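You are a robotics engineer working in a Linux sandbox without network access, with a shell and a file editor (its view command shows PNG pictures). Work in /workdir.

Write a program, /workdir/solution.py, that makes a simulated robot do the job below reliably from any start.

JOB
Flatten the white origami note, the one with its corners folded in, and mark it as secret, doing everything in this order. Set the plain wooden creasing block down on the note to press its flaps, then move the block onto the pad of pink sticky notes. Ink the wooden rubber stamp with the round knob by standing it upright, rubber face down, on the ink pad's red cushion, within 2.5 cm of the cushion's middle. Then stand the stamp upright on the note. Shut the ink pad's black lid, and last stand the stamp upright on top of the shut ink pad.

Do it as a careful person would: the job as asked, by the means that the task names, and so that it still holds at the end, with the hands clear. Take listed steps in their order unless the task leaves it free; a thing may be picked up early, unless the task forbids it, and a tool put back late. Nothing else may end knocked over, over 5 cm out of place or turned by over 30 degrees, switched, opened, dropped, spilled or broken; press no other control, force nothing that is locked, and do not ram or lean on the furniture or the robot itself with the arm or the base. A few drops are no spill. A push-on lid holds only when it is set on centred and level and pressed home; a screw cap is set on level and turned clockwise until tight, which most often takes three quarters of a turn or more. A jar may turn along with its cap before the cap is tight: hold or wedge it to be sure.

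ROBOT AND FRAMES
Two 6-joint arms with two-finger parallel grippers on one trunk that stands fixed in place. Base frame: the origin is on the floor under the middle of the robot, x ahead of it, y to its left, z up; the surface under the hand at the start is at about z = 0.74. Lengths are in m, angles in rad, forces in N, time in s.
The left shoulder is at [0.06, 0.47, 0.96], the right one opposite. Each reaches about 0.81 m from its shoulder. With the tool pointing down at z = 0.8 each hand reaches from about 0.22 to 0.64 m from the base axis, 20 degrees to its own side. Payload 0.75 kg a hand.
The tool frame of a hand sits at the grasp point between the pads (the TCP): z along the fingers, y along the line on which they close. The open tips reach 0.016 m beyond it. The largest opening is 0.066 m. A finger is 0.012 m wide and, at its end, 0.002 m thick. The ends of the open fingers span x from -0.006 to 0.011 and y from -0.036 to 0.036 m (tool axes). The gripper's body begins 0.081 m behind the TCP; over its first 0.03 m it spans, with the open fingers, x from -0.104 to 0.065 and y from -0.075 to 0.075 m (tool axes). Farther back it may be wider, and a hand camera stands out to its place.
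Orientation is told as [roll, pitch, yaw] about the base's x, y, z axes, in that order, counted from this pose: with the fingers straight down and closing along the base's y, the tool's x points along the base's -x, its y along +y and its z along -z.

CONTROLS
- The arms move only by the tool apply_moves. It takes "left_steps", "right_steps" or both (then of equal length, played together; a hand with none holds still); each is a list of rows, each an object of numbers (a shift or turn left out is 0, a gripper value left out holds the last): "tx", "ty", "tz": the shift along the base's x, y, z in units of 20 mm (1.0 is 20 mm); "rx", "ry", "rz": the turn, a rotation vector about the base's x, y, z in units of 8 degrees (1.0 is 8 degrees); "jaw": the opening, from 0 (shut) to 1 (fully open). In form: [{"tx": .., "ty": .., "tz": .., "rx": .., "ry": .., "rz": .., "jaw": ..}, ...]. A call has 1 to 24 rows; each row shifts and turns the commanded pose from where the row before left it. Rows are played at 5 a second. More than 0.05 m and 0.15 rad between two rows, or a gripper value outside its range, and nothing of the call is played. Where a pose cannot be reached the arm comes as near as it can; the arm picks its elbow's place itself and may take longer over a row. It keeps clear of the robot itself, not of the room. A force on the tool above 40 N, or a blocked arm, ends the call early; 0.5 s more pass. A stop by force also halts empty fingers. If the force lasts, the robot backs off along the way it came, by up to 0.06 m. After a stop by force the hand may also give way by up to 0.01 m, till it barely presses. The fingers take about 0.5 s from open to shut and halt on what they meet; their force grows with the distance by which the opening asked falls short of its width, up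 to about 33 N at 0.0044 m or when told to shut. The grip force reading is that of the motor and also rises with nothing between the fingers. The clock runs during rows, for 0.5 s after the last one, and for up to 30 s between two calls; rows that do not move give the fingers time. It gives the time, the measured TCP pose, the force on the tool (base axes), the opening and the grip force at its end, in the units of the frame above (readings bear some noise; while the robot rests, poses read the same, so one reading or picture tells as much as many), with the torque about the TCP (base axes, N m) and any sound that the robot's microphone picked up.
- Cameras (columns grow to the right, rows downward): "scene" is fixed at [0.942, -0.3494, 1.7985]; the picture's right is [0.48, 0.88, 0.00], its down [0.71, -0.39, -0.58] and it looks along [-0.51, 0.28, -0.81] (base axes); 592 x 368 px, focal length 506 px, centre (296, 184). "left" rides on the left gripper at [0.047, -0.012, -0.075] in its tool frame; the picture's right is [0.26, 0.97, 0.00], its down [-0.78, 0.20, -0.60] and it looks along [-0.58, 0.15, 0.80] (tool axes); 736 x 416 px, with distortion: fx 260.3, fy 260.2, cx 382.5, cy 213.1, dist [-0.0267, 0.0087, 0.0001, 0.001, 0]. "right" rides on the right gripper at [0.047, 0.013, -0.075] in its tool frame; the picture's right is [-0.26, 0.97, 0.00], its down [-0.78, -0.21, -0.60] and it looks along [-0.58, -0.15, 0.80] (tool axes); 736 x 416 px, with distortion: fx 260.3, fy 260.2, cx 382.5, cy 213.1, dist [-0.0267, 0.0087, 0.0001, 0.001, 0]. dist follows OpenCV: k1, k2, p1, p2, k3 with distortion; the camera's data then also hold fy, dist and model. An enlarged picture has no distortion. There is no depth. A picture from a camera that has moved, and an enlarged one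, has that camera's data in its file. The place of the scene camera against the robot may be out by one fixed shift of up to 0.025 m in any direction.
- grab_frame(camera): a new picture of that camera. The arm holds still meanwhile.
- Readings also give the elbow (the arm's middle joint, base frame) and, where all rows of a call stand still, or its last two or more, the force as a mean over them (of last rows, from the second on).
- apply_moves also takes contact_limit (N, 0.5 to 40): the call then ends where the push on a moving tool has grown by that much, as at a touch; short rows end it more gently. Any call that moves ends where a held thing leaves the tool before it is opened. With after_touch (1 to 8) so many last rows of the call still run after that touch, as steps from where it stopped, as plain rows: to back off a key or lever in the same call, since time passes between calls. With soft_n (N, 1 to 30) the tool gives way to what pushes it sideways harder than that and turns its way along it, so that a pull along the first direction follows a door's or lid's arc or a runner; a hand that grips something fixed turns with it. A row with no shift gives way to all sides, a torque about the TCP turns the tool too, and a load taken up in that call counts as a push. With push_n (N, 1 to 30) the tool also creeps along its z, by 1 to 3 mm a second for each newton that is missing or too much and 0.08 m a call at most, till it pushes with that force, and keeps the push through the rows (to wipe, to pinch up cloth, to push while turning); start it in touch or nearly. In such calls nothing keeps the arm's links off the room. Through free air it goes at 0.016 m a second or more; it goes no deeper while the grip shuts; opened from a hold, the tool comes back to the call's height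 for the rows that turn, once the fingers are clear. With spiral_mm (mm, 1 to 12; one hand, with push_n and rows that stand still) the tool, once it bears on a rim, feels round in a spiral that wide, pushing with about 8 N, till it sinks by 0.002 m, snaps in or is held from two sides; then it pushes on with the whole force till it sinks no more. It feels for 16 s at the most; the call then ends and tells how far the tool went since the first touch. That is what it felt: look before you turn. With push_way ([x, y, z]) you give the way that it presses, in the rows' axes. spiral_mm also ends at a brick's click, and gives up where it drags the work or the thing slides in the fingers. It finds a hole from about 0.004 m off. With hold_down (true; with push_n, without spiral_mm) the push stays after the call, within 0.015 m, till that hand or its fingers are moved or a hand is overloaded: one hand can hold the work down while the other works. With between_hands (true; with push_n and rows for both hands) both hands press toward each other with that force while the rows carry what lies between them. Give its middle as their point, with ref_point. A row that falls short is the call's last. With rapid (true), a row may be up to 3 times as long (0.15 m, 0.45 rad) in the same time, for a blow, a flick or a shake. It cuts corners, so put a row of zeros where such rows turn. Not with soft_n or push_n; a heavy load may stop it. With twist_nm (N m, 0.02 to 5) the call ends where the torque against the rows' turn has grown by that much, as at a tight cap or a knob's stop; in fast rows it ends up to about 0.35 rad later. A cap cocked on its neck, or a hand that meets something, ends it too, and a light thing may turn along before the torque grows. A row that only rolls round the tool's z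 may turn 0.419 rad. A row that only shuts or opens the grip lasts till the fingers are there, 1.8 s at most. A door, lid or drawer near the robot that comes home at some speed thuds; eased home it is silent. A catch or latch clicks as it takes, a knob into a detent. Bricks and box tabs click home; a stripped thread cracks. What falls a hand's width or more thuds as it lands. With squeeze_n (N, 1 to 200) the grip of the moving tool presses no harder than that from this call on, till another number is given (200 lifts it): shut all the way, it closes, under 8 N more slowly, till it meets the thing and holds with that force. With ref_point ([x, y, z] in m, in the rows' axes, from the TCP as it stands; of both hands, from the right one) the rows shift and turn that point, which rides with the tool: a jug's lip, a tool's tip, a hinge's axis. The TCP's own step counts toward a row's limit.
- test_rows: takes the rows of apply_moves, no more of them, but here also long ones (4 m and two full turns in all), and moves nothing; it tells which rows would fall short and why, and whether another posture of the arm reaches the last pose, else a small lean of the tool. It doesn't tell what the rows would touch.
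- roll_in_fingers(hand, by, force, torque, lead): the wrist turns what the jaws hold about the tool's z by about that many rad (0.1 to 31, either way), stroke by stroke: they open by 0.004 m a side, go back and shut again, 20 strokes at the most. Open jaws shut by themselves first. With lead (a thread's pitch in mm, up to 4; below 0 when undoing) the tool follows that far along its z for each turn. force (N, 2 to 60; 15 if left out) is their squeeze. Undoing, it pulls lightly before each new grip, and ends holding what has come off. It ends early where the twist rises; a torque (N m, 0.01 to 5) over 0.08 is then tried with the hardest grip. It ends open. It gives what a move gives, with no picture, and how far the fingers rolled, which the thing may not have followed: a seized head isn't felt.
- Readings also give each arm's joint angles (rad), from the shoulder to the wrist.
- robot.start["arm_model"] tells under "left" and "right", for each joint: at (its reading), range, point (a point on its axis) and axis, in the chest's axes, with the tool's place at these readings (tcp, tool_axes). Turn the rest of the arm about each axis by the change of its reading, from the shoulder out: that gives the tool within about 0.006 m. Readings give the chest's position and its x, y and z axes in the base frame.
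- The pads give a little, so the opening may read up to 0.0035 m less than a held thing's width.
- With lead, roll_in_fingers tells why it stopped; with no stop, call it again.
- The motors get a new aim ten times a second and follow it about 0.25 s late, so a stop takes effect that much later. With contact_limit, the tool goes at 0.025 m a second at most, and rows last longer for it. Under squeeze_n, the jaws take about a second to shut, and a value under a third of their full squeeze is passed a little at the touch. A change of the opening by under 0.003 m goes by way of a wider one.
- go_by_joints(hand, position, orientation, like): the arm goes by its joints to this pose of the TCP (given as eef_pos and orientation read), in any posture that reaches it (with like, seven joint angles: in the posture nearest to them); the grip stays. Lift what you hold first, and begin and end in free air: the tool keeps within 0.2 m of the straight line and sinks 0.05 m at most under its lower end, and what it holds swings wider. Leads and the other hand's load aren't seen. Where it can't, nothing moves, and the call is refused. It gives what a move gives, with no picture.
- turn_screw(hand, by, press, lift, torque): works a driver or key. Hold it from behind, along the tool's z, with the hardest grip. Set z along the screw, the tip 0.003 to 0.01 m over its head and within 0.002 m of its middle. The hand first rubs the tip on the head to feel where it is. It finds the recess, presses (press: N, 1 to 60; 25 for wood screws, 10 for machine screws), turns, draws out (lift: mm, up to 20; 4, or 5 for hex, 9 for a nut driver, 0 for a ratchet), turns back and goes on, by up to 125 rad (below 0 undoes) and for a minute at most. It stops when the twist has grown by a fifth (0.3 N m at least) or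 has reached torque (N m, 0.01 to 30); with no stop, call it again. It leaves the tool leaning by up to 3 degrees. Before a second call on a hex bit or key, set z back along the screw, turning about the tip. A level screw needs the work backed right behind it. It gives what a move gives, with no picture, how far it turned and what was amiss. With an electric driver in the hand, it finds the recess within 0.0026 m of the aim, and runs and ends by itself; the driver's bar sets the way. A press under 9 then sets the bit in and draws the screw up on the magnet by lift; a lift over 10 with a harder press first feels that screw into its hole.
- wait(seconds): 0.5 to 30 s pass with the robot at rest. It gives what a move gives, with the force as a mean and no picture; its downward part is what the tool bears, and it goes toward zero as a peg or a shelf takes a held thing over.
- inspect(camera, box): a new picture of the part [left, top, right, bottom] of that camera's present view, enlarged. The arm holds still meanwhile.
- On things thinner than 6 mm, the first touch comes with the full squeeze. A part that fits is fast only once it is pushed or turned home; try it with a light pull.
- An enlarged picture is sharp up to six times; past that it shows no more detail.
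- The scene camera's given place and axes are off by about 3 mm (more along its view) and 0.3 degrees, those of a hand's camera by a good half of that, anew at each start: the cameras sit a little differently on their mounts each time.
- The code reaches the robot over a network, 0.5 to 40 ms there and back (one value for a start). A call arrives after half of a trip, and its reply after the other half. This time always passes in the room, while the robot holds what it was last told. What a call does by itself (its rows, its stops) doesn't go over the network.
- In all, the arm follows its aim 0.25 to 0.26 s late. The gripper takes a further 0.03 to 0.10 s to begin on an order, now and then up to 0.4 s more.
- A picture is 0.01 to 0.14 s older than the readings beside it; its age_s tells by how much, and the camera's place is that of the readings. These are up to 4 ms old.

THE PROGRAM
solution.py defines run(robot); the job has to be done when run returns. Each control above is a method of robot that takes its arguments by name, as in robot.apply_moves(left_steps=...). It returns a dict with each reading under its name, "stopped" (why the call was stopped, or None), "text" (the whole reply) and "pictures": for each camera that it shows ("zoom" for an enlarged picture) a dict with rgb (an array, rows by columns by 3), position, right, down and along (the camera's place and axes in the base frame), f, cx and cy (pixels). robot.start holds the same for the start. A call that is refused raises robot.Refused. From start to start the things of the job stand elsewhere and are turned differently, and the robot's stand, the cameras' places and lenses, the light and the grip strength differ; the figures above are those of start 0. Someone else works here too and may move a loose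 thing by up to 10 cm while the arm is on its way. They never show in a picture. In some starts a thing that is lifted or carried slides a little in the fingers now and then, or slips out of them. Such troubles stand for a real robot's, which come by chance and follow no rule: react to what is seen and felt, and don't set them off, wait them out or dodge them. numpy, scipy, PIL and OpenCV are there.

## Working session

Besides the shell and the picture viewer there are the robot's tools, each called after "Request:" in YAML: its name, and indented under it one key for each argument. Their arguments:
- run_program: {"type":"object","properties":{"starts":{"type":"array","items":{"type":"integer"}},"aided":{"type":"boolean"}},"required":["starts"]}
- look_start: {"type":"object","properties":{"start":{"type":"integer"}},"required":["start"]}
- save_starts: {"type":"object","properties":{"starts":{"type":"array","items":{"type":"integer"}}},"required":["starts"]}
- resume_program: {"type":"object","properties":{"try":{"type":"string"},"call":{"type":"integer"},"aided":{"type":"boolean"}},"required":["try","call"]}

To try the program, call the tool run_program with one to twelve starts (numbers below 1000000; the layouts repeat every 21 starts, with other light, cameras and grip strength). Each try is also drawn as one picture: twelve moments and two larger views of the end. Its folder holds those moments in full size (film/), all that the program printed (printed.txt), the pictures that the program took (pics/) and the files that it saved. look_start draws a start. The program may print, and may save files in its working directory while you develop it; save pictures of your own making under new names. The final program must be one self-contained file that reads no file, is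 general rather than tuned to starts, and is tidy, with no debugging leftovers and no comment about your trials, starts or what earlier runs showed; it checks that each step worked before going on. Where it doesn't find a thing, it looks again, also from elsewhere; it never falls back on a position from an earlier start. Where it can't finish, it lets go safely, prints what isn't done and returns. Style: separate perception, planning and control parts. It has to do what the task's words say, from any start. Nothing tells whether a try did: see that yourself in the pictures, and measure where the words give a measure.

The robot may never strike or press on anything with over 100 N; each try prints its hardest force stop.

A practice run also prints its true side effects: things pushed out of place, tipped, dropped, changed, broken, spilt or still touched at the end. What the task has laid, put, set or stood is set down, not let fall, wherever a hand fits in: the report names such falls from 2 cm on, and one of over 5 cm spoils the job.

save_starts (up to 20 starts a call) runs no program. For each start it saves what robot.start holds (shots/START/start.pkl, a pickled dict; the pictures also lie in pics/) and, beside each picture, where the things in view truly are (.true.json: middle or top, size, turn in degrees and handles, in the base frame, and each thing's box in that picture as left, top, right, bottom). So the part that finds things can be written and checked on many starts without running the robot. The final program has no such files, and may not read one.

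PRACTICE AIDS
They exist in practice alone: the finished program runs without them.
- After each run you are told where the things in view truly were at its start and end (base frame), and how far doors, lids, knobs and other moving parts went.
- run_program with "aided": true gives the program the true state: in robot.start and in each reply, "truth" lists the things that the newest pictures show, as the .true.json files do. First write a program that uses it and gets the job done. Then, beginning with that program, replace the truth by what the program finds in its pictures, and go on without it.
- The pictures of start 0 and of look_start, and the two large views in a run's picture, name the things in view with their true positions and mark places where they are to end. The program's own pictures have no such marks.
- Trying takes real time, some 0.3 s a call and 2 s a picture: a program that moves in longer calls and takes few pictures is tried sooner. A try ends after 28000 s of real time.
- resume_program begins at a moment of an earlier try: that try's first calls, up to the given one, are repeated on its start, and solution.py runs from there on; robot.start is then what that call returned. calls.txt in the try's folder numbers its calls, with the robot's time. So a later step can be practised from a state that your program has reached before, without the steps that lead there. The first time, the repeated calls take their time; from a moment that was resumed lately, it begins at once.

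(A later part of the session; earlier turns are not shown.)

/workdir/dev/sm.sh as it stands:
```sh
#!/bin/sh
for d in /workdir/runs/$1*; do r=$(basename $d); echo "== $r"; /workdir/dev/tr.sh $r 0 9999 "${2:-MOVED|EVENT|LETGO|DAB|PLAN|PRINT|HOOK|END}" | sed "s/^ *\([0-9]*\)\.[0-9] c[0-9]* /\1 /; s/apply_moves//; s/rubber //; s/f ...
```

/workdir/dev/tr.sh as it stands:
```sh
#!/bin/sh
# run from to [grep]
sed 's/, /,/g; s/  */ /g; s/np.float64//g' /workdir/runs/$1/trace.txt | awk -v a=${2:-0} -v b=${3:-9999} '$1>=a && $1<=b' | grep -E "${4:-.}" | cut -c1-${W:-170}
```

Request:
run_program:
  starts: [63,64,65,66,67,68,69,70,71,83]
  aided: true

```text
start 63: the program ran to its end; ended at 356 s after 273 calls; force stops 0; side effects: none; picture: runs/024_start63/film.png
truly, at the start (base frame, m): creasing block middle [0.469, -0.259, 0.752], turned 123.0 degrees; folded note middle [0.319, -0.135, 0.744], its own corners [[0.331, -0.103, 0.761], [0.314, -0.169, 0.76], [0.292, -0.272, 0.752], [0.362, -0.002, 0.751]], 58% lying open; sticky notes middle [0.4, 0.11, 0.745], turned 53.0 degrees; rubber stamp middle [0.525, -0.189, 0.777], turned -135.0 degrees; ink pad middle [0.53, 0.068, 0.746], turned -11.0 degrees; ink pad lid middle [0.54, 0.117, 0.784], turned to 100.1 degrees (shut 0.0, open 178.0); pencil middle [0.402, -0.417, 0.827], turned -134.0 degrees; colored pencil middle [0.396, -0.422, 0.826], turned -135.0 degrees; colored pencil middle [0.39, -0.428, 0.827], turned -136.0 degrees; pencil pot middle [0.383, -0.409, 0.788], turned -135.0 degrees; eraser middle [0.354, -0.443, 0.749], turned -79.0 degrees; tape spool middle [0.333, -0.491, 0.784], turned -65.0 degrees; tape roll middle [0.332, -0.487, 0.783], turned -65.0 degrees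; tape dispenser middle [0.333, -0.49, 0.768], turned -65.0 degrees; pen cap middle [0.286, -0.486, 0.745], turned 157.0 degrees; letter sheet middle [0.668, 0.287, 0.74], its own corners [[0.637, 0.46, 0.74], [0.492, 0.3, 0.74], [0.7, 0.113, 0.74], [0.844, 0.273, 0.74]], 100% lying open
truly, at the end (base frame, m): creasing block middle [0.403, 0.108, 0.762], turned -97.0 degrees; folded note middle [0.306, -0.123, 0.744], its own corners [[0.317, -0.09, 0.761], [0.304, -0.158, 0.76], [0.288, -0.262, 0.752], [0.342, 0.012, 0.751]], 58% lying open; sticky notes middle [0.4, 0.11, 0.745], turned 53.0 degrees; rubber stamp middle [0.536, 0.072, 0.794], turned -10.0 degrees; ink pad middle [0.528, 0.069, 0.746], turned -12.0 degrees; ink pad lid middle [0.528, 0.069, 0.755], turned to -0.0 degrees (shut 0.0, open 178.0); tape spool middle [0.333, -0.491, 0.784], turned -65.0 degrees; tape roll middle [0.332, -0.487, 0.783], turned -65.0 degrees; colored pencil middle [0.39, -0.428, 0.827], turned -136.0 degrees; colored pencil middle [0.396, -0.422, 0.826], turned -135.0 degrees; pencil middle [0.402, -0.417, 0.827], turned -134.0 degrees; tape dispenser middle [0.333, -0.49, 0.768], turned -65.0 degrees; black pen middle [0.263, -0.54, 0.745], turned 157.0 degrees; pen cap middle [0.286, -0.486, 0.745], turned 157.0 degrees; used-up tape core middle [0.272, -0.654, 0.749], turned -135.0 degrees; pencil pot middle [0.383, -0.409, 0.788], turned -135.0 degrees
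truly, parts that move: ink pad lid turns from 0 (shut) to 178 (open) degrees: 100.1 at the start, -0 to 100.5 on the way, -0 at the end; crayon case lid turns from 0 (shut) to 115 (open) degrees: -0 at the start, -0 to -0 on the way, -0 at the end; hole punch lever turns from 0 (shut) to 27 (open) degrees: -0 at the start, -0 to -0 on the way, -0 at the end

start 64: the program ran to its end; ended at 277 s after 227 calls; force stops 0; side effects: none; picture: runs/024_start64/film.png
truly, at the start (base frame, m): creasing block middle [0.308, -0.313, 0.752], turned 49.0 degrees; folded note middle [0.283, -0.1, 0.744], its own corners [[0.296, -0.068, 0.761], [0.279, -0.134, 0.76], [0.257, -0.237, 0.752], [0.327, 0.033, 0.751]], 58% lying open; sticky notes middle [0.248, 0.105, 0.745], turned 120.0 degrees; rubber stamp middle [0.511, -0.199, 0.777], turned -135.0 degrees; ink pad middle [0.535, -0.033, 0.746], turned -60.0 degrees; ink pad lid middle [0.578, -0.008, 0.784], turned to 100.1 degrees (shut 0.0, open 178.0); pencil middle [0.366, -0.381, 0.827], turned -134.0 degrees; colored pencil middle [0.361, -0.387, 0.826], turned -135.0 degrees; colored pencil middle [0.355, -0.393, 0.827], turned -136.0 degrees; pencil pot middle [0.348, -0.374, 0.788], turned -135.0 degrees; eraser middle [0.319, -0.407, 0.749], turned -79.0 degrees; tape spool middle [0.298, -0.455, 0.784], turned -65.0 degrees; tape roll middle [0.296, -0.451, 0.783], turned -65.0 degrees; tape dispenser middle [0.297, -0.455, 0.768], turned -65.0 degrees; pen cap middle [0.251, -0.45, 0.745], turned 157.0 degrees
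truly, at the end (base frame, m): creasing block middle [0.246, 0.104, 0.762], turned 45.0 degrees; folded note middle [0.299, -0.11, 0.744], its own corners [[0.31, -0.077, 0.761], [0.296, -0.144, 0.76], [0.279, -0.248, 0.751], [0.336, 0.025, 0.751]], 58% lying open; sticky notes middle [0.248, 0.105, 0.745], turned 121.0 degrees; rubber stamp middle [0.535, -0.027, 0.794], turned -59.0 degrees; ink pad middle [0.537, -0.034, 0.746], turned -59.0 degrees; ink pad lid middle [0.536, -0.034, 0.755], turned to -0.0 degrees (shut 0.0, open 178.0); tape spool middle [0.298, -0.455, 0.784], turned -65.0 degrees; tape roll middle [0.296, -0.451, 0.783], turned -65.0 degrees; colored pencil middle [0.355, -0.393, 0.827], turned -136.0 degrees; colored pencil middle [0.361, -0.387, 0.826], turned -135.0 degrees; pencil middle [0.366, -0.381, 0.827], turned -134.0 degrees; tape dispenser middle [0.297, -0.455, 0.768], turned -65.0 degrees; used-up tape core middle [0.237, -0.619, 0.749], turned -135.0 degrees; pen cap middle [0.251, -0.45, 0.745], turned 157.0 degrees; pencil pot middle [0.348, -0.374, 0.788], turned -135.0 degrees; eraser middle [0.319, -0.407, 0.749], turned -79.0 degrees
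truly, parts that move: ink pad lid turns from 0 (shut) to 178 (open) degrees: 100.1 at the start, -0 to 100.2 on the way, -0 at the end; crayon case lid turns from 0 (shut) to 115 (open) degrees: -0 at the start, -0 to -0 on the way, -0 at the end; hole punch lever turns from 0 (shut) to 27 (open) degrees: -0 at the start, -0 to -0 on the way, -0 at the end

start 65: the program ran to its end; ended at 284 s after 239 calls; force stops 0; side effects: none; picture: runs/024_start65/film.png
truly, at the start (base frame, m): creasing block middle [0.508, -0.272, 0.752], turned 65.0 degrees; folded note middle [0.283, -0.1, 0.744], its own corners [[0.296, -0.068, 0.761], [0.279, -0.134, 0.76], [0.257, -0.237, 0.752], [0.327, 0.033, 0.751]], 58% lying open; sticky notes middle [0.28, 0.154, 0.745], turned 67.0 degrees; rubber stamp middle [0.446, -0.241, 0.777], turned -135.0 degrees; ink pad middle [0.532, -0.008, 0.746], turned -21.0 degrees; ink pad lid middle [0.55, 0.038, 0.784], turned to 100.1 degrees (shut 0.0, open 178.0); pencil middle [0.366, -0.381, 0.827], turned -134.0 degrees; colored pencil middle [0.361, -0.387, 0.826], turned -135.0 degrees; colored pencil middle [0.355, -0.393, 0.827], turned -136.0 degrees; pencil pot middle [0.348, -0.374, 0.788], turned -135.0 degrees; letter sheet middle [0.633, 0.322, 0.74], its own corners [[0.601, 0.495, 0.74], [0.457, 0.335, 0.74], [0.664, 0.148, 0.74], [0.809, 0.308, 0.74]], 100% lying open; eraser middle [0.319, -0.407, 0.749], turned -79.0 degrees; tape spool middle [0.298, -0.455, 0.784], turned -65.0 degrees; tape roll middle [0.296, -0.451, 0.783], turned -65.0 degrees; tape dispenser middle [0.297, -0.455, 0.768], turned -65.0 degrees; pen cap middle [0.251, -0.45, 0.745], turned 157.0 degrees
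truly, at the end (base frame, m): creasing block middle [0.28, 0.151, 0.762], turned -111.0 degrees; folded note middle [0.28, -0.101, 0.744], its own corners [[0.293, -0.069, 0.761], [0.275, -0.135, 0.76], [0.25, -0.238, 0.752], [0.326, 0.031, 0.751]], 58% lying open; sticky notes middle [0.281, 0.153, 0.745], turned 67.0 degrees; rubber stamp middle [0.535, -0.007, 0.794], turned -142.0 degrees; ink pad middle [0.533, -0.007, 0.746], turned -22.0 degrees; ink pad lid middle [0.532, -0.008, 0.755], turned to -0.0 degrees (shut 0.0, open 178.0); colored pencil middle [0.355, -0.393, 0.827], turned -136.0 degrees; colored pencil middle [0.361, -0.387, 0.826], turned -135.0 degrees; pencil middle [0.366, -0.381, 0.827], turned -134.0 degrees; pencil pot middle [0.348, -0.374, 0.788], turned -135.0 degrees; tape spool middle [0.298, -0.455, 0.784], turned -65.0 degrees; tape roll middle [0.296, -0.451, 0.783], turned -65.0 degrees; tape dispenser middle [0.297, -0.455, 0.768], turned -65.0 degrees; eraser middle [0.319, -0.407, 0.749], turned -79.0 degrees; pen cap middle [0.251, -0.45, 0.745], turned 157.0 degrees; black pen middle [0.228, -0.505, 0.745], turned 157.0 degrees
truly, parts that move: ink pad lid turns from 0 (shut) to 178 (open) degrees: 100.1 at the start, -0 to 100.1 on the way, -0 at the end; crayon case lid turns from 0 (shut) to 115 (open) degrees: -0 at the start, -0 to -0 on the way, -0 at the end; hole punch lever turns from 0 (shut) to 27 (open) degrees: -0 at the start, -0 to -0 on the way, -0 at the end; embosser lever turns from 0 (shut) to 18 (open) degrees: -0 at the start, -0 to -0 on the way, -0 at the end

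start 66: the program ran to its end; ended at 288 s after 246 calls; force stops 0; side effects: creasing block tipped; picture: runs/024_start66/film.png
truly, at the start (base frame, m): creasing block middle [0.426, -0.296, 0.752], turned -76.0 degrees; folded note middle [0.319, -0.135, 0.744], its own corners [[0.331, -0.103, 0.761], [0.314, -0.169, 0.76], [0.292, -0.272, 0.752], [0.362, -0.002, 0.751]], 58% lying open; sticky notes middle [0.518, 0.192, 0.745], turned 142.0 degrees; rubber stamp middle [0.626, -0.111, 0.777], turned -135.0 degrees; ink pad middle [0.486, 0.053, 0.746], turned 12.0 degrees; ink pad lid middle [0.475, 0.102, 0.784], turned to 100.1 degrees (shut 0.0, open 178.0); pencil middle [0.402, -0.417, 0.827], turned -134.0 degrees; colored pencil middle [0.396, -0.423, 0.826], turned -135.0 degrees; colored pencil middle [0.39, -0.428, 0.827], turned -136.0 degrees; pencil pot middle [0.383, -0.41, 0.788], turned -135.0 degrees; eraser middle [0.354, -0.443, 0.749], turned -79.0 degrees; tape spool middle [0.333, -0.491, 0.784], turned -65.0 degrees; tape roll middle [0.331, -0.487, 0.783], turned -65.0 degrees; tape dispenser middle [0.332, -0.49, 0.768], turned -65.0 degrees; pen cap middle [0.286, -0.486, 0.745], turned 157.0 degrees; black pen middle [0.263, -0.54, 0.745], turned 157.0 degrees
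truly, at the end (base frame, m): creasing block middle [0.519, 0.191, 0.767], turned -99.0 degrees; folded note middle [0.318, -0.14, 0.743], its own corners [[0.329, -0.107, 0.761], [0.317, -0.175, 0.76], [0.302, -0.279, 0.751], [0.352, -0.004, 0.751]], 58% lying open; sticky notes middle [0.518, 0.192, 0.745], turned 142.0 degrees; rubber stamp middle [0.486, 0.052, 0.794], turned -34.0 degrees; ink pad middle [0.486, 0.052, 0.746], turned 12.0 degrees; ink pad lid middle [0.486, 0.051, 0.755], turned to -0.0 degrees (shut 0.0, open 178.0); colored pencil middle [0.39, -0.428, 0.827], turned -136.0 degrees; colored pencil middle [0.396, -0.423, 0.826], turned -135.0 degrees; pencil middle [0.402, -0.417, 0.827], turned -134.0 degrees; pencil pot middle [0.383, -0.41, 0.788], turned -135.0 degrees; tape spool middle [0.333, -0.491, 0.784], turned -65.0 degrees; tape roll middle [0.331, -0.487, 0.783], turned -65.0 degrees; eraser middle [0.354, -0.443, 0.749], turned -79.0 degrees; tape dispenser middle [0.332, -0.49, 0.768], turned -65.0 degrees; pen cap middle [0.286, -0.486, 0.745], turned 157.0 degrees; black pen middle [0.263, -0.54, 0.745], turned 157.0 degrees
truly, parts that move: ink pad lid turns from 0 (shut) to 178 (open) degrees: 100.1 at the start, -0 to 100.2 on the way, -0 at the end; crayon case lid turns from 0 (shut) to 115 (open) degrees: -0 at the start, -0 to -0 on the way, -0 at the end; hole punch lever turns from 0 (shut) to 27 (open) degrees: -0 at the start, -0 to -0 on the way, -0 at the end
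Trying again, as the creasing block is not held properly.
Trying again, as a move was stopped in row 1 (right hand): the held thing left the tool.

start 67: the program ran to its end; ended at 284 s after 240 calls; force stops 0; side effects: none; picture: runs/024_start67/film.png
truly, at the start (base frame, m): creasing block middle [0.495, -0.304, 0.752], turned 77.0 degrees; folded note middle [0.283, -0.1, 0.744], its own corners [[0.296, -0.068, 0.761], [0.279, -0.134, 0.76], [0.257, -0.237, 0.752], [0.327, 0.033, 0.751]], 58% lying open; sticky notes middle [0.25, 0.095, 0.745], turned 8.0 degrees; rubber stamp middle [0.478, -0.222, 0.777], turned -135.0 degrees; ink pad middle [0.432, 0.074, 0.746], turned -102.0 degrees; ink pad lid middle [0.481, 0.064, 0.784], turned to 100.1 degrees (shut 0.0, open 178.0); pencil middle [0.366, -0.381, 0.827], turned -134.0 degrees; colored pencil middle [0.361, -0.387, 0.826], turned -135.0 degrees; colored pencil middle [0.355, -0.393, 0.827], turned -136.0 degrees; pencil pot middle [0.348, -0.374, 0.788], turned -135.0 degrees; eraser middle [0.319, -0.407, 0.749], turned -79.0 degrees; tape spool middle [0.298, -0.455, 0.784], turned -65.0 degrees; tape roll middle [0.296, -0.451, 0.783], turned -65.0 degrees; tape dispenser middle [0.297, -0.455, 0.768], turned -65.0 degrees; pen cap middle [0.251, -0.45, 0.745], turned 157.0 degrees; letter sheet middle [0.633, 0.322, 0.74], its own corners [[0.601, 0.495, 0.74], [0.457, 0.335, 0.74], [0.664, 0.148, 0.74], [0.809, 0.308, 0.74]], 100% lying open
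truly, at the end (base frame, m): creasing block middle [0.257, 0.094, 0.762], turned 49.0 degrees; folded note middle [0.291, -0.097, 0.744], its own corners [[0.304, -0.065, 0.761], [0.287, -0.131, 0.76], [0.265, -0.234, 0.751], [0.334, 0.036, 0.751]], 58% lying open; sticky notes middle [0.25, 0.094, 0.745], turned 8.0 degrees; rubber stamp middle [0.43, 0.077, 0.794], turned 169.0 degrees; ink pad middle [0.432, 0.077, 0.746], turned -102.0 degrees; ink pad lid middle [0.431, 0.077, 0.755], turned to -0.0 degrees (shut 0.0, open 178.0); colored pencil middle [0.355, -0.393, 0.827], turned -136.0 degrees; pencil middle [0.366, -0.381, 0.827], turned -134.0 degrees; colored pencil middle [0.361, -0.387, 0.826], turned -135.0 degrees; pencil pot middle [0.348, -0.374, 0.788], turned -135.0 degrees; tape spool middle [0.298, -0.455, 0.784], turned -65.0 degrees; tape roll middle [0.296, -0.451, 0.783], turned -65.0 degrees; tape dispenser middle [0.297, -0.455, 0.768], turned -65.0 degrees; eraser middle [0.319, -0.407, 0.749], turned -79.0 degrees; black pen middle [0.228, -0.505, 0.745], turned 157.0 degrees; used-up tape core middle [0.237, -0.619, 0.749], turned -135.0 degrees
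truly, parts that move: ink pad lid turns from 0 (shut) to 178 (open) degrees: 100.1 at the start, -0 to 100.2 on the way, -0 at the end; crayon case lid turns from 0 (shut) to 115 (open) degrees: -0 at the start, -0 to -0 on the way, -0 at the end; hole punch lever turns from 0 (shut) to 27 (open) degrees: -0 at the start, -0 to -0 on the way, -0 at the end

start 68: the program ran to its end; ended at 269 s after 223 calls; force stops 0; side effects: none; picture: runs/024_start68/film.png
truly, at the start (base frame, m): creasing block middle [0.515, -0.265, 0.752], turned -54.0 degrees; folded note middle [0.283, -0.17, 0.744], its own corners [[0.296, -0.138, 0.761], [0.279, -0.205, 0.76], [0.257, -0.308, 0.752], [0.327, -0.037, 0.751]], 58% lying open; sticky notes middle [0.325, 0.089, 0.745], turned -174.0 degrees; rubber stamp middle [0.502, -0.157, 0.777], turned -135.0 degrees; ink pad middle [0.471, -0.013, 0.746], turned -148.0 degrees; ink pad lid middle [0.498, -0.055, 0.784], turned to 100.1 degrees (shut 0.0, open 178.0); pencil middle [0.366, -0.452, 0.827], turned -134.0 degrees; colored pencil middle [0.361, -0.458, 0.826], turned -135.0 degrees; colored pencil middle [0.355, -0.464, 0.827], turned -136.0 degrees; pencil pot middle [0.348, -0.445, 0.788], turned -135.0 degrees; tape spool middle [0.298, -0.526, 0.784], turned -65.0 degrees; tape roll middle [0.296, -0.522, 0.783], turned -65.0 degrees; letter sheet middle [0.633, 0.251, 0.74], its own corners [[0.601, 0.425, 0.74], [0.457, 0.264, 0.74], [0.664, 0.077, 0.74], [0.809, 0.238, 0.74]], 100% lying open; tape dispenser middle [0.297, -0.525, 0.768], turned -65.0 degrees; black pen middle [0.228, -0.575, 0.745], turned 157.0 degrees
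truly, at the end (base frame, m): creasing block middle [0.323, 0.094, 0.762], turned 111.0 degrees; folded note middle [0.283, -0.167, 0.744], its own corners [[0.296, -0.135, 0.761], [0.278, -0.201, 0.76], [0.255, -0.304, 0.752], [0.328, -0.035, 0.751]], 58% lying open; sticky notes middle [0.325, 0.089, 0.745], turned -174.0 degrees; rubber stamp middle [0.472, -0.008, 0.794], turned -148.0 degrees; ink pad middle [0.473, -0.009, 0.746], turned -148.0 degrees; ink pad lid middle [0.473, -0.009, 0.755], turned to -0.0 degrees (shut 0.0, open 178.0); pencil middle [0.366, -0.452, 0.827], turned -134.0 degrees; colored pencil middle [0.355, -0.464, 0.827], turned -136.0 degrees; colored pencil middle [0.361, -0.458, 0.826], turned -135.0 degrees; pencil pot middle [0.348, -0.445, 0.788], turned -135.0 degrees; tape spool middle [0.298, -0.526, 0.784], turned -65.0 degrees; tape roll middle [0.296, -0.522, 0.783], turned -65.0 degrees; eraser middle [0.319, -0.478, 0.749], turned -79.0 degrees; tape dispenser middle [0.297, -0.525, 0.768], turned -65.0 degrees; black pen middle [0.228, -0.575, 0.745], turned 157.0 degrees; used-up tape core middle [0.237, -0.689, 0.749], turned -135.0 degrees
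truly, parts that move: ink pad lid turns from 0 (shut) to 178 (open) degrees: 100.1 at the start, -0 to 100.2 on the way, -0 at the end; crayon case lid turns from 0 (shut) to 115 (open) degrees: -0 at the start, -0 to -0 on the way, -0 at the end; hole punch lever turns from 0 (shut) to 27 (open) degrees: -0 at the start, -0 to -0 on the way, -0 at the end
Trying again, as the creasing block is not held properly.
Trying again, as a move was stopped in row 1 (right hand): the held thing left the tool.

start 69: the program ran to its end; ended at 272 s after 247 calls; force stops 0; side effects: none; picture: runs/024_start69/film.png
truly, at the start (base frame, m): creasing block middle [0.289, -0.309, 0.752], turned 62.0 degrees; folded note middle [0.283, -0.1, 0.744], its own corners [[0.296, -0.067, 0.761], [0.279, -0.134, 0.76], [0.257, -0.237, 0.752], [0.327, 0.033, 0.751]], 58% lying open; sticky notes middle [0.434, 0.215, 0.745], turned 34.0 degrees; rubber stamp middle [0.499, -0.085, 0.777], turned -135.0 degrees; ink pad middle [0.591, 0.054, 0.746], turned -62.0 degrees; ink pad lid middle [0.636, 0.077, 0.784], turned to 100.1 degrees (shut 0.0, open 178.0); pencil middle [0.367, -0.381, 0.827], turned -134.0 degrees; colored pencil middle [0.361, -0.387, 0.826], turned -135.0 degrees; colored pencil middle [0.355, -0.393, 0.827], turned -136.0 degrees; pencil pot middle [0.348, -0.374, 0.788], turned -135.0 degrees; eraser middle [0.319, -0.407, 0.749], turned -79.0 degrees; tape spool middle [0.298, -0.455, 0.784], turned -65.0 degrees; tape roll middle [0.296, -0.451, 0.783], turned -65.0 degrees; tape dispenser middle [0.297, -0.455, 0.768], turned -65.0 degrees; pen cap middle [0.251, -0.45, 0.745], turned 157.0 degrees; letter sheet middle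 [0.633, 0.322, 0.74], its own corners [[0.601, 0.496, 0.74], [0.457, 0.335, 0.74], [0.664, 0.148, 0.74], [0.809, 0.309, 0.74]], 100% lying open
truly, at the end (base frame, m): creasing block middle [0.434, 0.209, 0.762], turned 79.0 degrees; folded note middle [0.301, -0.094, 0.744], its own corners [[0.314, -0.062, 0.761], [0.296, -0.128, 0.76], [0.271, -0.231, 0.751], [0.347, 0.038, 0.751]], 58% lying open; sticky notes middle [0.434, 0.215, 0.745], turned 34.0 degrees; rubber stamp middle [0.595, 0.054, 0.794], turned 178.0 degrees; ink pad middle [0.594, 0.054, 0.746], turned -61.0 degrees; ink pad lid middle [0.593, 0.053, 0.755], turned to -0.0 degrees (shut 0.0, open 178.0); colored pencil middle [0.355, -0.393, 0.827], turned -136.0 degrees; colored pencil middle [0.361, -0.387, 0.826], turned -135.0 degrees; pencil middle [0.367, -0.381, 0.827], turned -134.0 degrees; tape spool middle [0.298, -0.455, 0.784], turned -65.0 degrees; tape roll middle [0.296, -0.451, 0.783], turned -65.0 degrees; pencil pot middle [0.348, -0.374, 0.788], turned -135.0 degrees; tape dispenser middle [0.297, -0.455, 0.768], turned -65.0 degrees; eraser middle [0.319, -0.407, 0.749], turned -79.0 degrees; black pen middle [0.228, -0.504, 0.745], turned 157.0 degrees; used-up tape core middle [0.237, -0.619, 0.749], turned -135.0 degrees
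truly, parts that move: ink pad lid turns from 0 (shut) to 178 (open) degrees: 100.1 at the start, -0 to 100.1 on the way, -0 at the end; crayon case lid turns from 0 (shut) to 115 (open) degrees: -0 at the start, -0 to -0 on the way, -0 at the end; hole punch lever turns from 0 (shut) to 27 (open) degrees: -0 at the start, -0 to -0 on the way, -0 at the end

start 70: the program ran to its end; ended at 275 s after 207 calls; force stops 0; side effects: none; picture: runs/024_start70/film.png
truly, at the start (base frame, m): creasing block middle [0.38, -0.315, 0.752], turned 137.0 degrees; folded note middle [0.283, -0.17, 0.744], its own corners [[0.296, -0.138, 0.761], [0.279, -0.204, 0.76], [0.257, -0.308, 0.752], [0.327, -0.037, 0.751]], 58% lying open; sticky notes middle [0.416, 0.134, 0.745], turned 121.0 degrees; rubber stamp middle [0.527, -0.1, 0.777], turned -135.0 degrees; ink pad middle [0.486, 0.016, 0.746], turned 44.0 degrees; ink pad lid middle [0.452, 0.052, 0.784], turned to 100.1 degrees (shut 0.0, open 178.0); pencil middle [0.367, -0.452, 0.827], turned -134.0 degrees; colored pencil middle [0.361, -0.458, 0.826], turned -135.0 degrees; colored pencil middle [0.355, -0.463, 0.827], turned -136.0 degrees; pencil pot middle [0.348, -0.445, 0.788], turned -135.0 degrees; eraser middle [0.319, -0.478, 0.749], turned -79.0 degrees; tape spool middle [0.298, -0.526, 0.784], turned -65.0 degrees; tape roll middle [0.296, -0.522, 0.783], turned -65.0 degrees; tape dispenser middle [0.297, -0.525, 0.768], turned -65.0 degrees; pen cap middle [0.251, -0.521, 0.745], turned 157.0 degrees
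truly, at the end (base frame, m): creasing block middle [0.417, 0.132, 0.762], turned 76.0 degrees; folded note middle [0.289, -0.171, 0.743], its own corners [[0.304, -0.14, 0.761], [0.283, -0.205, 0.76], [0.254, -0.306, 0.751], [0.341, -0.041, 0.751]], 58% lying open; sticky notes middle [0.416, 0.134, 0.745], turned 121.0 degrees; rubber stamp middle [0.484, 0.01, 0.794], turned 42.0 degrees; ink pad middle [0.489, 0.015, 0.746], turned 43.0 degrees; ink pad lid middle [0.489, 0.015, 0.755], turned to -0.0 degrees (shut 0.0, open 178.0); pencil middle [0.367, -0.452, 0.827], turned -134.0 degrees; colored pencil middle [0.355, -0.463, 0.827], turned -136.0 degrees; colored pencil middle [0.361, -0.458, 0.826], turned -135.0 degrees; pencil pot middle [0.348, -0.445, 0.788], turned -135.0 degrees; tape spool middle [0.298, -0.526, 0.784], turned -65.0 degrees; tape roll middle [0.296, -0.522, 0.783], turned -65.0 degrees; eraser middle [0.319, -0.478, 0.749], turned -79.0 degrees; tape dispenser middle [0.297, -0.525, 0.768], turned -65.0 degrees; used-up tape core middle [0.237, -0.689, 0.749], turned -135.0 degrees; letter sheet middle [0.633, 0.251, 0.74], its own corners [[0.601, 0.425, 0.74], [0.457, 0.264, 0.74], [0.664, 0.077, 0.74], [0.809, 0.238, 0.74]], 100% lying open
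truly, parts that move: ink pad lid turns from 0 (shut) to 178 (open) degrees: 100.1 at the start, -0 to 100.2 on the way, -0 at the end; crayon case lid turns from 0 (shut) to 115 (open) degrees: -0 at the start, -0 to -0 on the way, -0 at the end; hole punch lever turns from 0 (shut) to 27 (open) degrees: -0 at the start, -0 to -0 on the way, -0 at the end

start 71: the program did not end by itself; ended at 42 s after 29 calls; force stops 0; side effects: none; picture: runs/024_start71/film.png
truly, at the start (base frame, m): creasing block middle [0.604, -0.154, 0.752], turned -97.0 degrees; folded note middle [0.421, -0.12, 0.744], its own corners [[0.407, -0.088, 0.761], [0.442, -0.147, 0.76], [0.499, -0.236, 0.752], [0.357, 0.005, 0.751]], 58% lying open; sticky notes middle [0.277, -0.009, 0.745], turned -178.0 degrees; rubber stamp middle [0.572, 0.116, 0.777], turned -90.0 degrees; ink pad middle [0.496, 0.206, 0.746], turned 89.0 degrees; ink pad lid middle [0.446, 0.207, 0.784], turned to 100.1 degrees (shut 0.0, open 178.0); index card middle [0.39, -0.615, 0.74], its own corners [[0.348, -0.554, 0.74], [0.356, -0.681, 0.74], [0.432, -0.676, 0.74], [0.423, -0.549, 0.74]], 100% lying open; index card middle [0.385, -0.76, 0.74], its own corners [[0.35, -0.695, 0.74], [0.344, -0.821, 0.74], [0.419, -0.825, 0.74], [0.426, -0.699, 0.74]], 100% lying open; eraser middle [0.48, -0.79, 0.746], turned -20.0 degrees; letter sheet middle [0.37, 0.425, 0.74], its own corners [[0.225, 0.525, 0.74], [0.236, 0.31, 0.74], [0.515, 0.324, 0.74], [0.504, 0.54, 0.74]], 100% lying open; paste brush middle [0.57, -0.72, 0.745], turned -28.0 degrees; sketch pad middle [0.445, -0.925, 0.746], turned -88.0 degrees; ruler middle [0.572, 0.445, 0.741], turned -89.0 degrees;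 hole punch lever middle [0.698, 0.4, 0.795], turned to -0.0 degrees (shut 0.0, open 27.0); hole punch middle [0.687, 0.399, 0.762], turned -84.0 degrees
truly, at the end (base frame, m): creasing block middle [0.604, -0.154, 0.752], turned -97.0 degrees; folded note middle [0.421, -0.12, 0.744], its own corners [[0.407, -0.088, 0.761], [0.442, -0.147, 0.76], [0.499, -0.236, 0.752], [0.357, 0.005, 0.751]], 58% lying open; sticky notes middle [0.277, -0.009, 0.745], turned -178.0 degrees; rubber stamp middle [0.572, 0.116, 0.777], turned -90.0 degrees; ink pad middle [0.496, 0.206, 0.746], turned 89.0 degrees; ink pad lid middle [0.446, 0.207, 0.784], turned to 100.1 degrees (shut 0.0, open 178.0); letter sheet middle [0.37, 0.425, 0.74], its own corners [[0.225, 0.525, 0.74], [0.236, 0.31, 0.74], [0.515, 0.324, 0.74], [0.504, 0.54, 0.74]], 100% lying open; index card middle [0.39, -0.615, 0.74], its own corners [[0.348, -0.554, 0.74], [0.356, -0.681, 0.74], [0.432, -0.676, 0.74], [0.423, -0.549, 0.74]], 100% lying open; ruler middle [0.572, 0.445, 0.741], turned -89.0 degrees; origami square middle [0.305, 0.67, 0.74], its own corners [[0.237, 0.751, 0.74], [0.224, 0.602, 0.74], [0.373, 0.589, 0.74], [0.386, 0.738, 0.74]], 100% lying open; pen cap middle [0.646, -0.391, 0.745], turned -158.0 degrees; origami square middle [0.48, 0.685, 0.74], its own corners [[0.397, 0.75, 0.74], [0.415, 0.601, 0.74], [0.564, 0.62, 0.74], [0.545, 0.768, 0.74]], 100% lying open; colored pencil middle [0.679, -0.277, 0.827], turned -91.0 degrees; tape spool middle [0.683, -0.361, 0.784], turned -20.0 degrees; tape roll middle [0.678, -0.36, 0.783], turned -20.0 degrees; colored pencil middle [0.679, -0.269, 0.826], turned -90.0 degrees
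truly, parts that move: ink pad lid turns from 0 (shut) to 178 (open) degrees: 100.1 at the start, 100.1 to 100.1 on the way, 100.1 at the end; hole punch lever turns from 0 (shut) to 27 (open) degrees: -0 at the start, -0 to -0 on the way, -0 at the end; embosser lever turns from 0 (shut) to 18 (open) degrees: -0 at the start, -0 to -0 on the way, -0 at the end

start 83: the program ran to its end; ended at 301 s after 270 calls; force stops 0; side effects: none; picture: runs/024_start83/film.png
truly, at the start (base frame, m): creasing block middle [0.475, -0.289, 0.752], turned -98.0 degrees; folded note middle [0.354, -0.099, 0.744], its own corners [[0.367, -0.067, 0.761], [0.35, -0.134, 0.76], [0.327, -0.237, 0.752], [0.398, 0.033, 0.751]], 58% lying open; sticky notes middle [0.438, 0.232, 0.745], turned 158.0 degrees; rubber stamp middle [0.582, -0.111, 0.777], turned -135.0 degrees; ink pad middle [0.584, 0.013, 0.746], turned 142.0 degrees; ink pad lid middle [0.553, -0.026, 0.784], turned to 100.1 degrees (shut 0.0, open 178.0); pencil middle [0.437, -0.381, 0.827], turned -134.0 degrees; colored pencil middle [0.432, -0.387, 0.826], turned -135.0 degrees; colored pencil middle [0.426, -0.393, 0.827], turned -136.0 degrees; pencil pot middle [0.419, -0.374, 0.788], turned -135.0 degrees; eraser middle [0.389, -0.407, 0.749], turned -79.0 degrees; tape spool middle [0.369, -0.455, 0.784], turned -65.0 degrees; tape roll middle [0.367, -0.451, 0.783], turned -65.0 degrees; tape dispenser middle [0.368, -0.455, 0.768], turned -65.0 degrees; pen cap middle [0.321, -0.45, 0.745], turned 157.0 degrees; black pen middle [0.299, -0.504, 0.745], turned 157.0 degrees
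truly, at the end (base frame, m): creasing block middle [0.44, 0.232, 0.762], turned -112.0 degrees; folded note middle [0.354, -0.098, 0.744], its own corners [[0.367, -0.066, 0.761], [0.348, -0.132, 0.76], [0.323, -0.234, 0.752], [0.401, 0.034, 0.751]], 59% lying open; sticky notes middle [0.438, 0.232, 0.745], turned 158.0 degrees; rubber stamp middle [0.582, 0.009, 0.794], turned -7.0 degrees; ink pad middle [0.585, 0.012, 0.746], turned 141.0 degrees; ink pad lid middle [0.585, 0.012, 0.755], turned to -0.0 degrees (shut 0.0, open 178.0); colored pencil middle [0.426, -0.393, 0.827], turned -136.0 degrees; colored pencil middle [0.432, -0.387, 0.826], turned -135.0 degrees; pencil middle [0.437, -0.381, 0.827], turned -134.0 degrees; tape spool middle [0.369, -0.455, 0.784], turned -65.0 degrees; tape roll middle [0.367, -0.451, 0.783], turned -65.0 degrees; pencil pot middle [0.419, -0.374, 0.788], turned -135.0 degrees; tape dispenser middle [0.368, -0.455, 0.768], turned -65.0 degrees; eraser middle [0.389, -0.407, 0.749], turned -79.0 degrees; pen cap middle [0.321, -0.45, 0.745], turned 157.0 degrees; black pen middle [0.299, -0.504, 0.745], turned 157.0 degrees
truly, parts that move: ink pad lid turns from 0 (shut) to 178 (open) degrees: 100.1 at the start, -0 to 100.1 on the way, -0 at the end; crayon case lid turns from 0 (shut) to 115 (open) degrees: -0 at the start, -0 to -0 on the way, -0 at the end; hole punch lever turns from 0 (shut) to 27 (open) degrees: -0 at the start, -0 to -0 on the way, -0 at the end
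```

```bash
cd /workdir; dev/sm.sh 024 'MOVED|EVENT|LETGO|DAB|STOPOVER|PRINT|HOOK|GLIMPSE'
```

```text
== 024_start63
90 p26 LETGO  [(-0.7,9)]|232 p67 MOVED pad [-4,0,0] |244 p73 DAB  [(-8.1,1)]|248 p78 DAB  [(-14.7,1)]|252 p83 DAB  [(-20.9,1)]|256 p88 DAB  [(-28.5,1)]|260 p93 DAB  [(-33,1)]|262 p93 MOVED note [-3.5,4] |265 p98 DAB  [(-39.6,1)]|266 p98 MOVED note [-8.5,4.5] |266 p103 LETGO  [(7,2)]|299 p115 thud|
== 024_start64
82 p24 LETGO  [(4.2,4)]|192 p57 DAB  [(-14.8,4)]|193 p57 MOVED note [5.5,-4.5] |196 p60 DAB  [(-24.4,5)]|197 p60 MOVED note [10,-4] |197 p63 LETGO  [(1.7,1)]|227 p72 thud|
== 024_start65
74 p26 LETGO  [(8.2,5)]|192 p57 DAB  [(-14.9,2)]|193 p60 DAB  [(-19.5,1)]|196 p63 DAB  [(-26.3,1)]|197 p66 LETGO  [(3.2,0)]|205 p74 GLIMPSE ('sticky',None) -0.11|230 p84 thud|
== 024_start66
68 p22 MOVED block [23,3,-2] |68 p22 ! the block is not held properly.|68 p22 EVENT [] stopped in row 1 (right hand): the held thing left the tool; the commanded|68 p22 ! a move was stopped in row 1 (right hand): the held thing left the tool.|91 p35 LETGO  [(5.7,89)]|203 p70 DAB  [(-11.7,0)]|206 p73 DAB  [(-18.6,1)]|207 p73 MOVED note [-1,-6.1] |207 p76 LETGO  [(4.3,1)]|237 p83 thud|
== 024_start67
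71 p27 LETGO  [(2.2,9)]|206 p64 DAB  [(-14.7,2)]|209 p67 DAB  [(-20.3,2)]|212 p72 DAB  [(-27.5,2)]|213 p77 LETGO  [(1.1,0)]|258 p93 MOVED note [8,1] |
== 024_start68
59 p20 MOVED block [5,9,-2] |59 p20 ! the block is not held properly.|60 p20 EVENT [] stopped in row 1 (right hand): the held thing left the tool; the commanded|60 p20 ! a move was stopped in row 1 (right hand): the held thing left the tool.|87 p28 LETGO  [(-0.8,13)]|198 p61 DAB  [(-14.9,1)]|199 p66 LETGO  [(2,2)]|
== 024_start69
75 p26 LETGO  [(2.3,4)]|188 p67 DAB  [(-14.5,2)]|189 p67 MOVED note [7,0] |191 p70 DAB  [(-19.8,2)]|193 p73 DAB  [(-26.4,3)]|194 p73 MOVED note [6.5,0.5] |194 p76 LETGO  [(0,2)]|
== 024_start70
79 p27 LETGO  [(2,7)]|192 p58 DAB  [(-16.4,1)]|193 p61 LETGO  [(-1,1)]|223 p70 thud|
== 024_start71

== 024_start83
62 p24 LETGO  [(-0.8,7)]|122 p40 stamp -> pad right 9.6 tilt 30STOPOVER [330,100]|222 p71 DAB  [(-7.8,2)]|225 p76 DAB  [(-14.8,3)]|227 p81 DAB  [(-19.6,2)]|231 p86 DAB  [(-26.3,3)]|232 p91 LETGO  [(8,1)]|237 p91 MOVED note [4,-3.5] |237 p91 MOVED stamp [4,-6,-16] |sed: can't read /workdir/runs/024_start71/trace.txt: No such file or directory
```

```bash
cd /workdir; ls runs/024_start71 runs/024_start71/pics | tr '\n' ' ' | sed 's/[0-9a-z_]*\.json//g'; echo; cat runs/024_start71/printed.txt | tail; tail -8 runs/024_start71/calls.txt | cut -c1-150; dev/sm.sh 024 'END' | tr '\n' ' '; echo; dev/tr.sh 024_start66 40 75 | cut -c1-140;  dev/tr.sh 024_start68 53 61 | cut -c1-140
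```

```text
runs/024_start71: calls.txt film film.png pics printed.txt solution.py  runs/024_start71/pics:  000_left.png  000_right.png  000_scene.png  003_scene.png  004_zoom.png  005_zoom.png  006_zoom.png  007_zoom.png  008_zoom.png  009_zoom.png  010_zoom.png  011_zoom.png  012_zoom.png  013_zoom.png  016_left.png  019_left.png  021_left.png  025_right.png  027_right.png  030_right.png  033_left.png  034_right.png 
22 24.0 s grab_frame
23 27.9 s apply_moves
24 28.0 s grab_frame
25 30.1 s apply_moves
26 30.2 s grab_frame
27 41.5 s apply_moves
28 41.6 s grab_frame
29 41.6 s grab_frame
== 024_start63 354 p139 END cpu 63| == 024_start64 277 p102 END cpu 51| == 024_start65 283 p110 END cpu 49| == 024_start66 288 p107 END cpu 50| == 024_start67 284 p108 END cpu 50| == 024_start68 268 p98 END cpu 52| == 024_start69 271 p122 END cpu 50| == 024_start70 274 p90 END cpu 49| == 024_start71  == 024_start83 301 p126 END cpu 48| 
 50.7 c24 p14 mv r by [29.6,-206.4,28.1] miss [1.1,-1.7,-0.1] 0.2 z 259.9 F [6.2,1.6,-3.0] op 65.9
 50.7 c28 p18 POT [2.0,5.0] [63,40,0,-7,14,55,64,65]
 50.7 c28 p18 CONS rubber stamp err [1.6,2.8,-0.0] yaw -1 lean 0/0 False 0s
 50.7 c28 p18 CONS creasing block err [-0.3,3.2,-0.0] yaw -0 lean 0/0 False 0s
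 50.7 c29 p19 PLAN creasing block -> folded note right cost 0.1 tilt 10 side -0 x-0 
 59.1 c30 p19 mv r by [77.4,134.8,-139.9] miss [-3.2,-3.9,-2.0] 0.9 z 118.0 F [-13.6,-7.9,1.4] op 65.9
 59.1 c31 p20 track (20,'right') block 1.08 (s0.99 f0.92 v0.99) err [-0.4,2.9,-1.3] yaw -0 lean 0/0 
 60.7 c32 p20 mv r by [4.2,-1.6,-60.4] miss [1.9,4.4,1.4] 0.3 z 59.0 F [5.1,3.9,5.5] op 65.9
 60.7 c33 p21 track (21,'right') block 1.09 (s1.00 f0.94 v0.99) err [-0.2,2.4,-1.9] yaw -0 lean 0/0 
 61.9 c34 p21 jaw r 0.05 -> 49.9 0.0 drift [-0.2,-0.3,-1.0]
 63.7 c35 p21 mv r by [-1.6,-4.5,-36.1] miss [0.3,-1.7,-0.1] 0.4 z 21.7 F [1.9,2.4,5.1] op 49.9
 63.7 c36 p22 track (22,'right') block 1.03 (s0.95 f0.82 v0.99) err [-0.4,2.0,-2.0] yaw -0 lean 0/0 
 65.1 c37 p22 jaw r 0.039 -> 39.0 0.1 drift [-1.0,-0.3,-2.1]
 66.4 c38 p22 GRIP 30.8
 68.1 c39 p22 MOVED creasing block [23.0,3.0,-2.0] apply_moves
 68.1 c39 p22 mv r by [-1.3,0.6,35.6] miss [-2.1,-1.0,0.6] 0.5 z 64.5 F [-2.9,-2.0,-8.6] op 0.0
 68.1 c39 p22 PRINT Trying again,as the creasing block is not held properly.
 68.8 c40 p22 EVENT [] stopped in row 1 (right hand): the held thing left the tool; the commanded pose is now the measured one
 68.8 c40 p22 PRINT Trying again,as a move was stopped in row 1 (right hand): the held thing left the tool.
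 70.2 c41 p22 mv r by [0.0,0.0,53.9] miss [1.4,0.9,4.1] 1.1 z 124.1 F [-2.6,-1.5,-9.5] op 0.0
 71.7 c42 p22 jaw r 0.066 -> 65.9 0.0 drift [-0.6,0.5,1.5]
 71.7 c45 p25 track (25,'sceneZ') block 0.75 (s0.68 f0.70 v0.99) err [-11.6,1.3,0.0] yaw -1 lean 0/90 UNSURE
 71.7 c46 p26 search_at (26,'sceneZ') block 0.92 (s0.87 f0.57 v0.99) err [-4.7,3.0,-0.0] yaw 179 lean 0/90 
 71.7 c46 p26 search_at (26,'sceneZ') block 1.05 (s0.99 f0.61 v0.99) err [-10.0,0.2,17.0] yaw -0 lean 90/90 
 71.7 c46 p26 PLAN creasing block -> folded note right cost 0.1 tilt 90 side -90 x-0 
 53.7 c32 p19 jaw r 0.05 -> 50.1 0.0 drift [-0.3,0.6,-0.0]
 55.4 c33 p19 mv r by [-1.7,-1.5,-37.2] miss [-0.5,0.1,1.1] 0.4 z 24.0 F [1.1,0.8,4.4] op 50.1
 55.4 c34 p20 track (20,'right') block 1.04 (s0.96 f0.88 v0.99) err [-2.9,-5.0,-0.7] yaw -1 lean 0/0 
 56.8 c35 p20 jaw r 0.039 -> 39.3 0.2 drift [-1.4,-0.8,-3.0]
 58.1 c36 p20 GRIP 28.2
 59.8 c37 p20 MOVED creasing block [5.0,9.0,-2.0] apply_moves
 59.8 c37 p20 mv r by [1.6,1.3,36.7] miss [2.6,1.6,4.2] 0.9 z 67.4 F [4.6,2.4,-8.1] op 0.0
 59.8 c37 p20 PRINT Trying again,as the creasing block is not held properly.
 60.5 c38 p20 EVENT [] stopped in row 1 (right hand): the held thing left the tool; the commanded pose is now the measured one
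 60.5 c38 p20 PRINT Trying again,as a move was stopped in row 1 (right hand): the held thing left the tool.sed: can't read /workdir/runs/024_start71/trace.txt: No such file or directory
```

```bash
cd /workdir; for r in runs/02[34]_*; do [ -f $r/trace.txt ] && dev/tr.sh $(basename $r) 0 9999 | awk '/PLAN/{b=($0~/block/);t=$(NF-3)} /track.*block/{split($0,a,"err ");split(a[2],c,/[],]/);ez=c[3]} / mv /{if(!g) for(i=1;i<=NF;i++) if($i=="z") z=$(i+1)} /GRIP/{g=b;if(b)printf "| t%s z%.0f %s",t,z-ez,$NF;n=0} g&&/ mv /{n++; if(n<=2) printf " %s",$NF;l=$NF} /LETGO|borne|PRINT/{if(g) printf " ..%s ",l;g=0} END{print ""}' | sed "s/^/$(basename $r | cut -c10-) /"; done
```

```text
52 | t20 z27 28.6 28.6 28.6 ..28.6 | t30 z22 30.3 30.3 30.3 ..30.3 
56 | t10 z24 30.4 30.4 30.4 ..30.4 | t30 z26 27.5 27.5 ..27.5 | t10 z24 29.9 29.5 29.5 ..29.3 
58 | t0 z25 30.7 30.7 30.7 ..30.7 | t40 z24 29.8 29.8 29.8 ..29.8 
59 | t20 z24 30.4 30.4 30.4 ..30.4 | t20 z26 29.0 29.0 29.0 ..29.0 
60 | t0 z25 29.1 29.1 29.1 ..29.1 | t30 z25 28.9 28.9 28.9 ..28.6 
61 | t20 z23 29.0 29.0 28.3 ..28.3 | t30 z25 29.5 29.5 29.3 ..29.0 
62 | t20 z24 28.5 28.5 28.5 ..28.5 | t40 z24 31.4 31.4 31.4 ..31.4 
63 | t20 z26 29.0 28.9 28.9 ..28.9 | t40 z24 30.3 30.3 30.3 ..30.2 
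64 | t30 z22 28.4 28.4 28.4 ..28.4 | t30 z24 29.0 28.7 28.7 ..28.7 
65 | t20 z25 29.2 29.2 29.2 ..29.2 | t30 z26 29.9 29.9 29.9 ..29.9 
66 | t10 z24 30.8 0.0 ..0.0 | t90 z7 23.0 23.0 23.0 ..23.0 | t90 z4 23.0 23.0 23.0 ..23.0 
67 | t0 z24 28.2 28.2 28.2 ..28.2 | t30 z22 30.3 30.3 30.3 ..30.0 
68 | t0 z25 28.2 0.0 ..0.0 | t0 z24 27.3 27.3 27.3 ..27.3 | t30 z26 27.6 27.6 27.6 ..27.6 
69 | t30 z24 29.6 29.6 29.6 ..29.6 | t30 z26 29.3 29.3 29.3 ..29.3 
70 | t10 z24 28.6 28.6 28.6 ..28.6 | t40 z23 33.0 33.0 33.0 ..32.8 
83 | t20 z26 30.4 30.4 30.4 ..30.4 | t40 z21 30.4 30.4 30.4 ..30.2 
```

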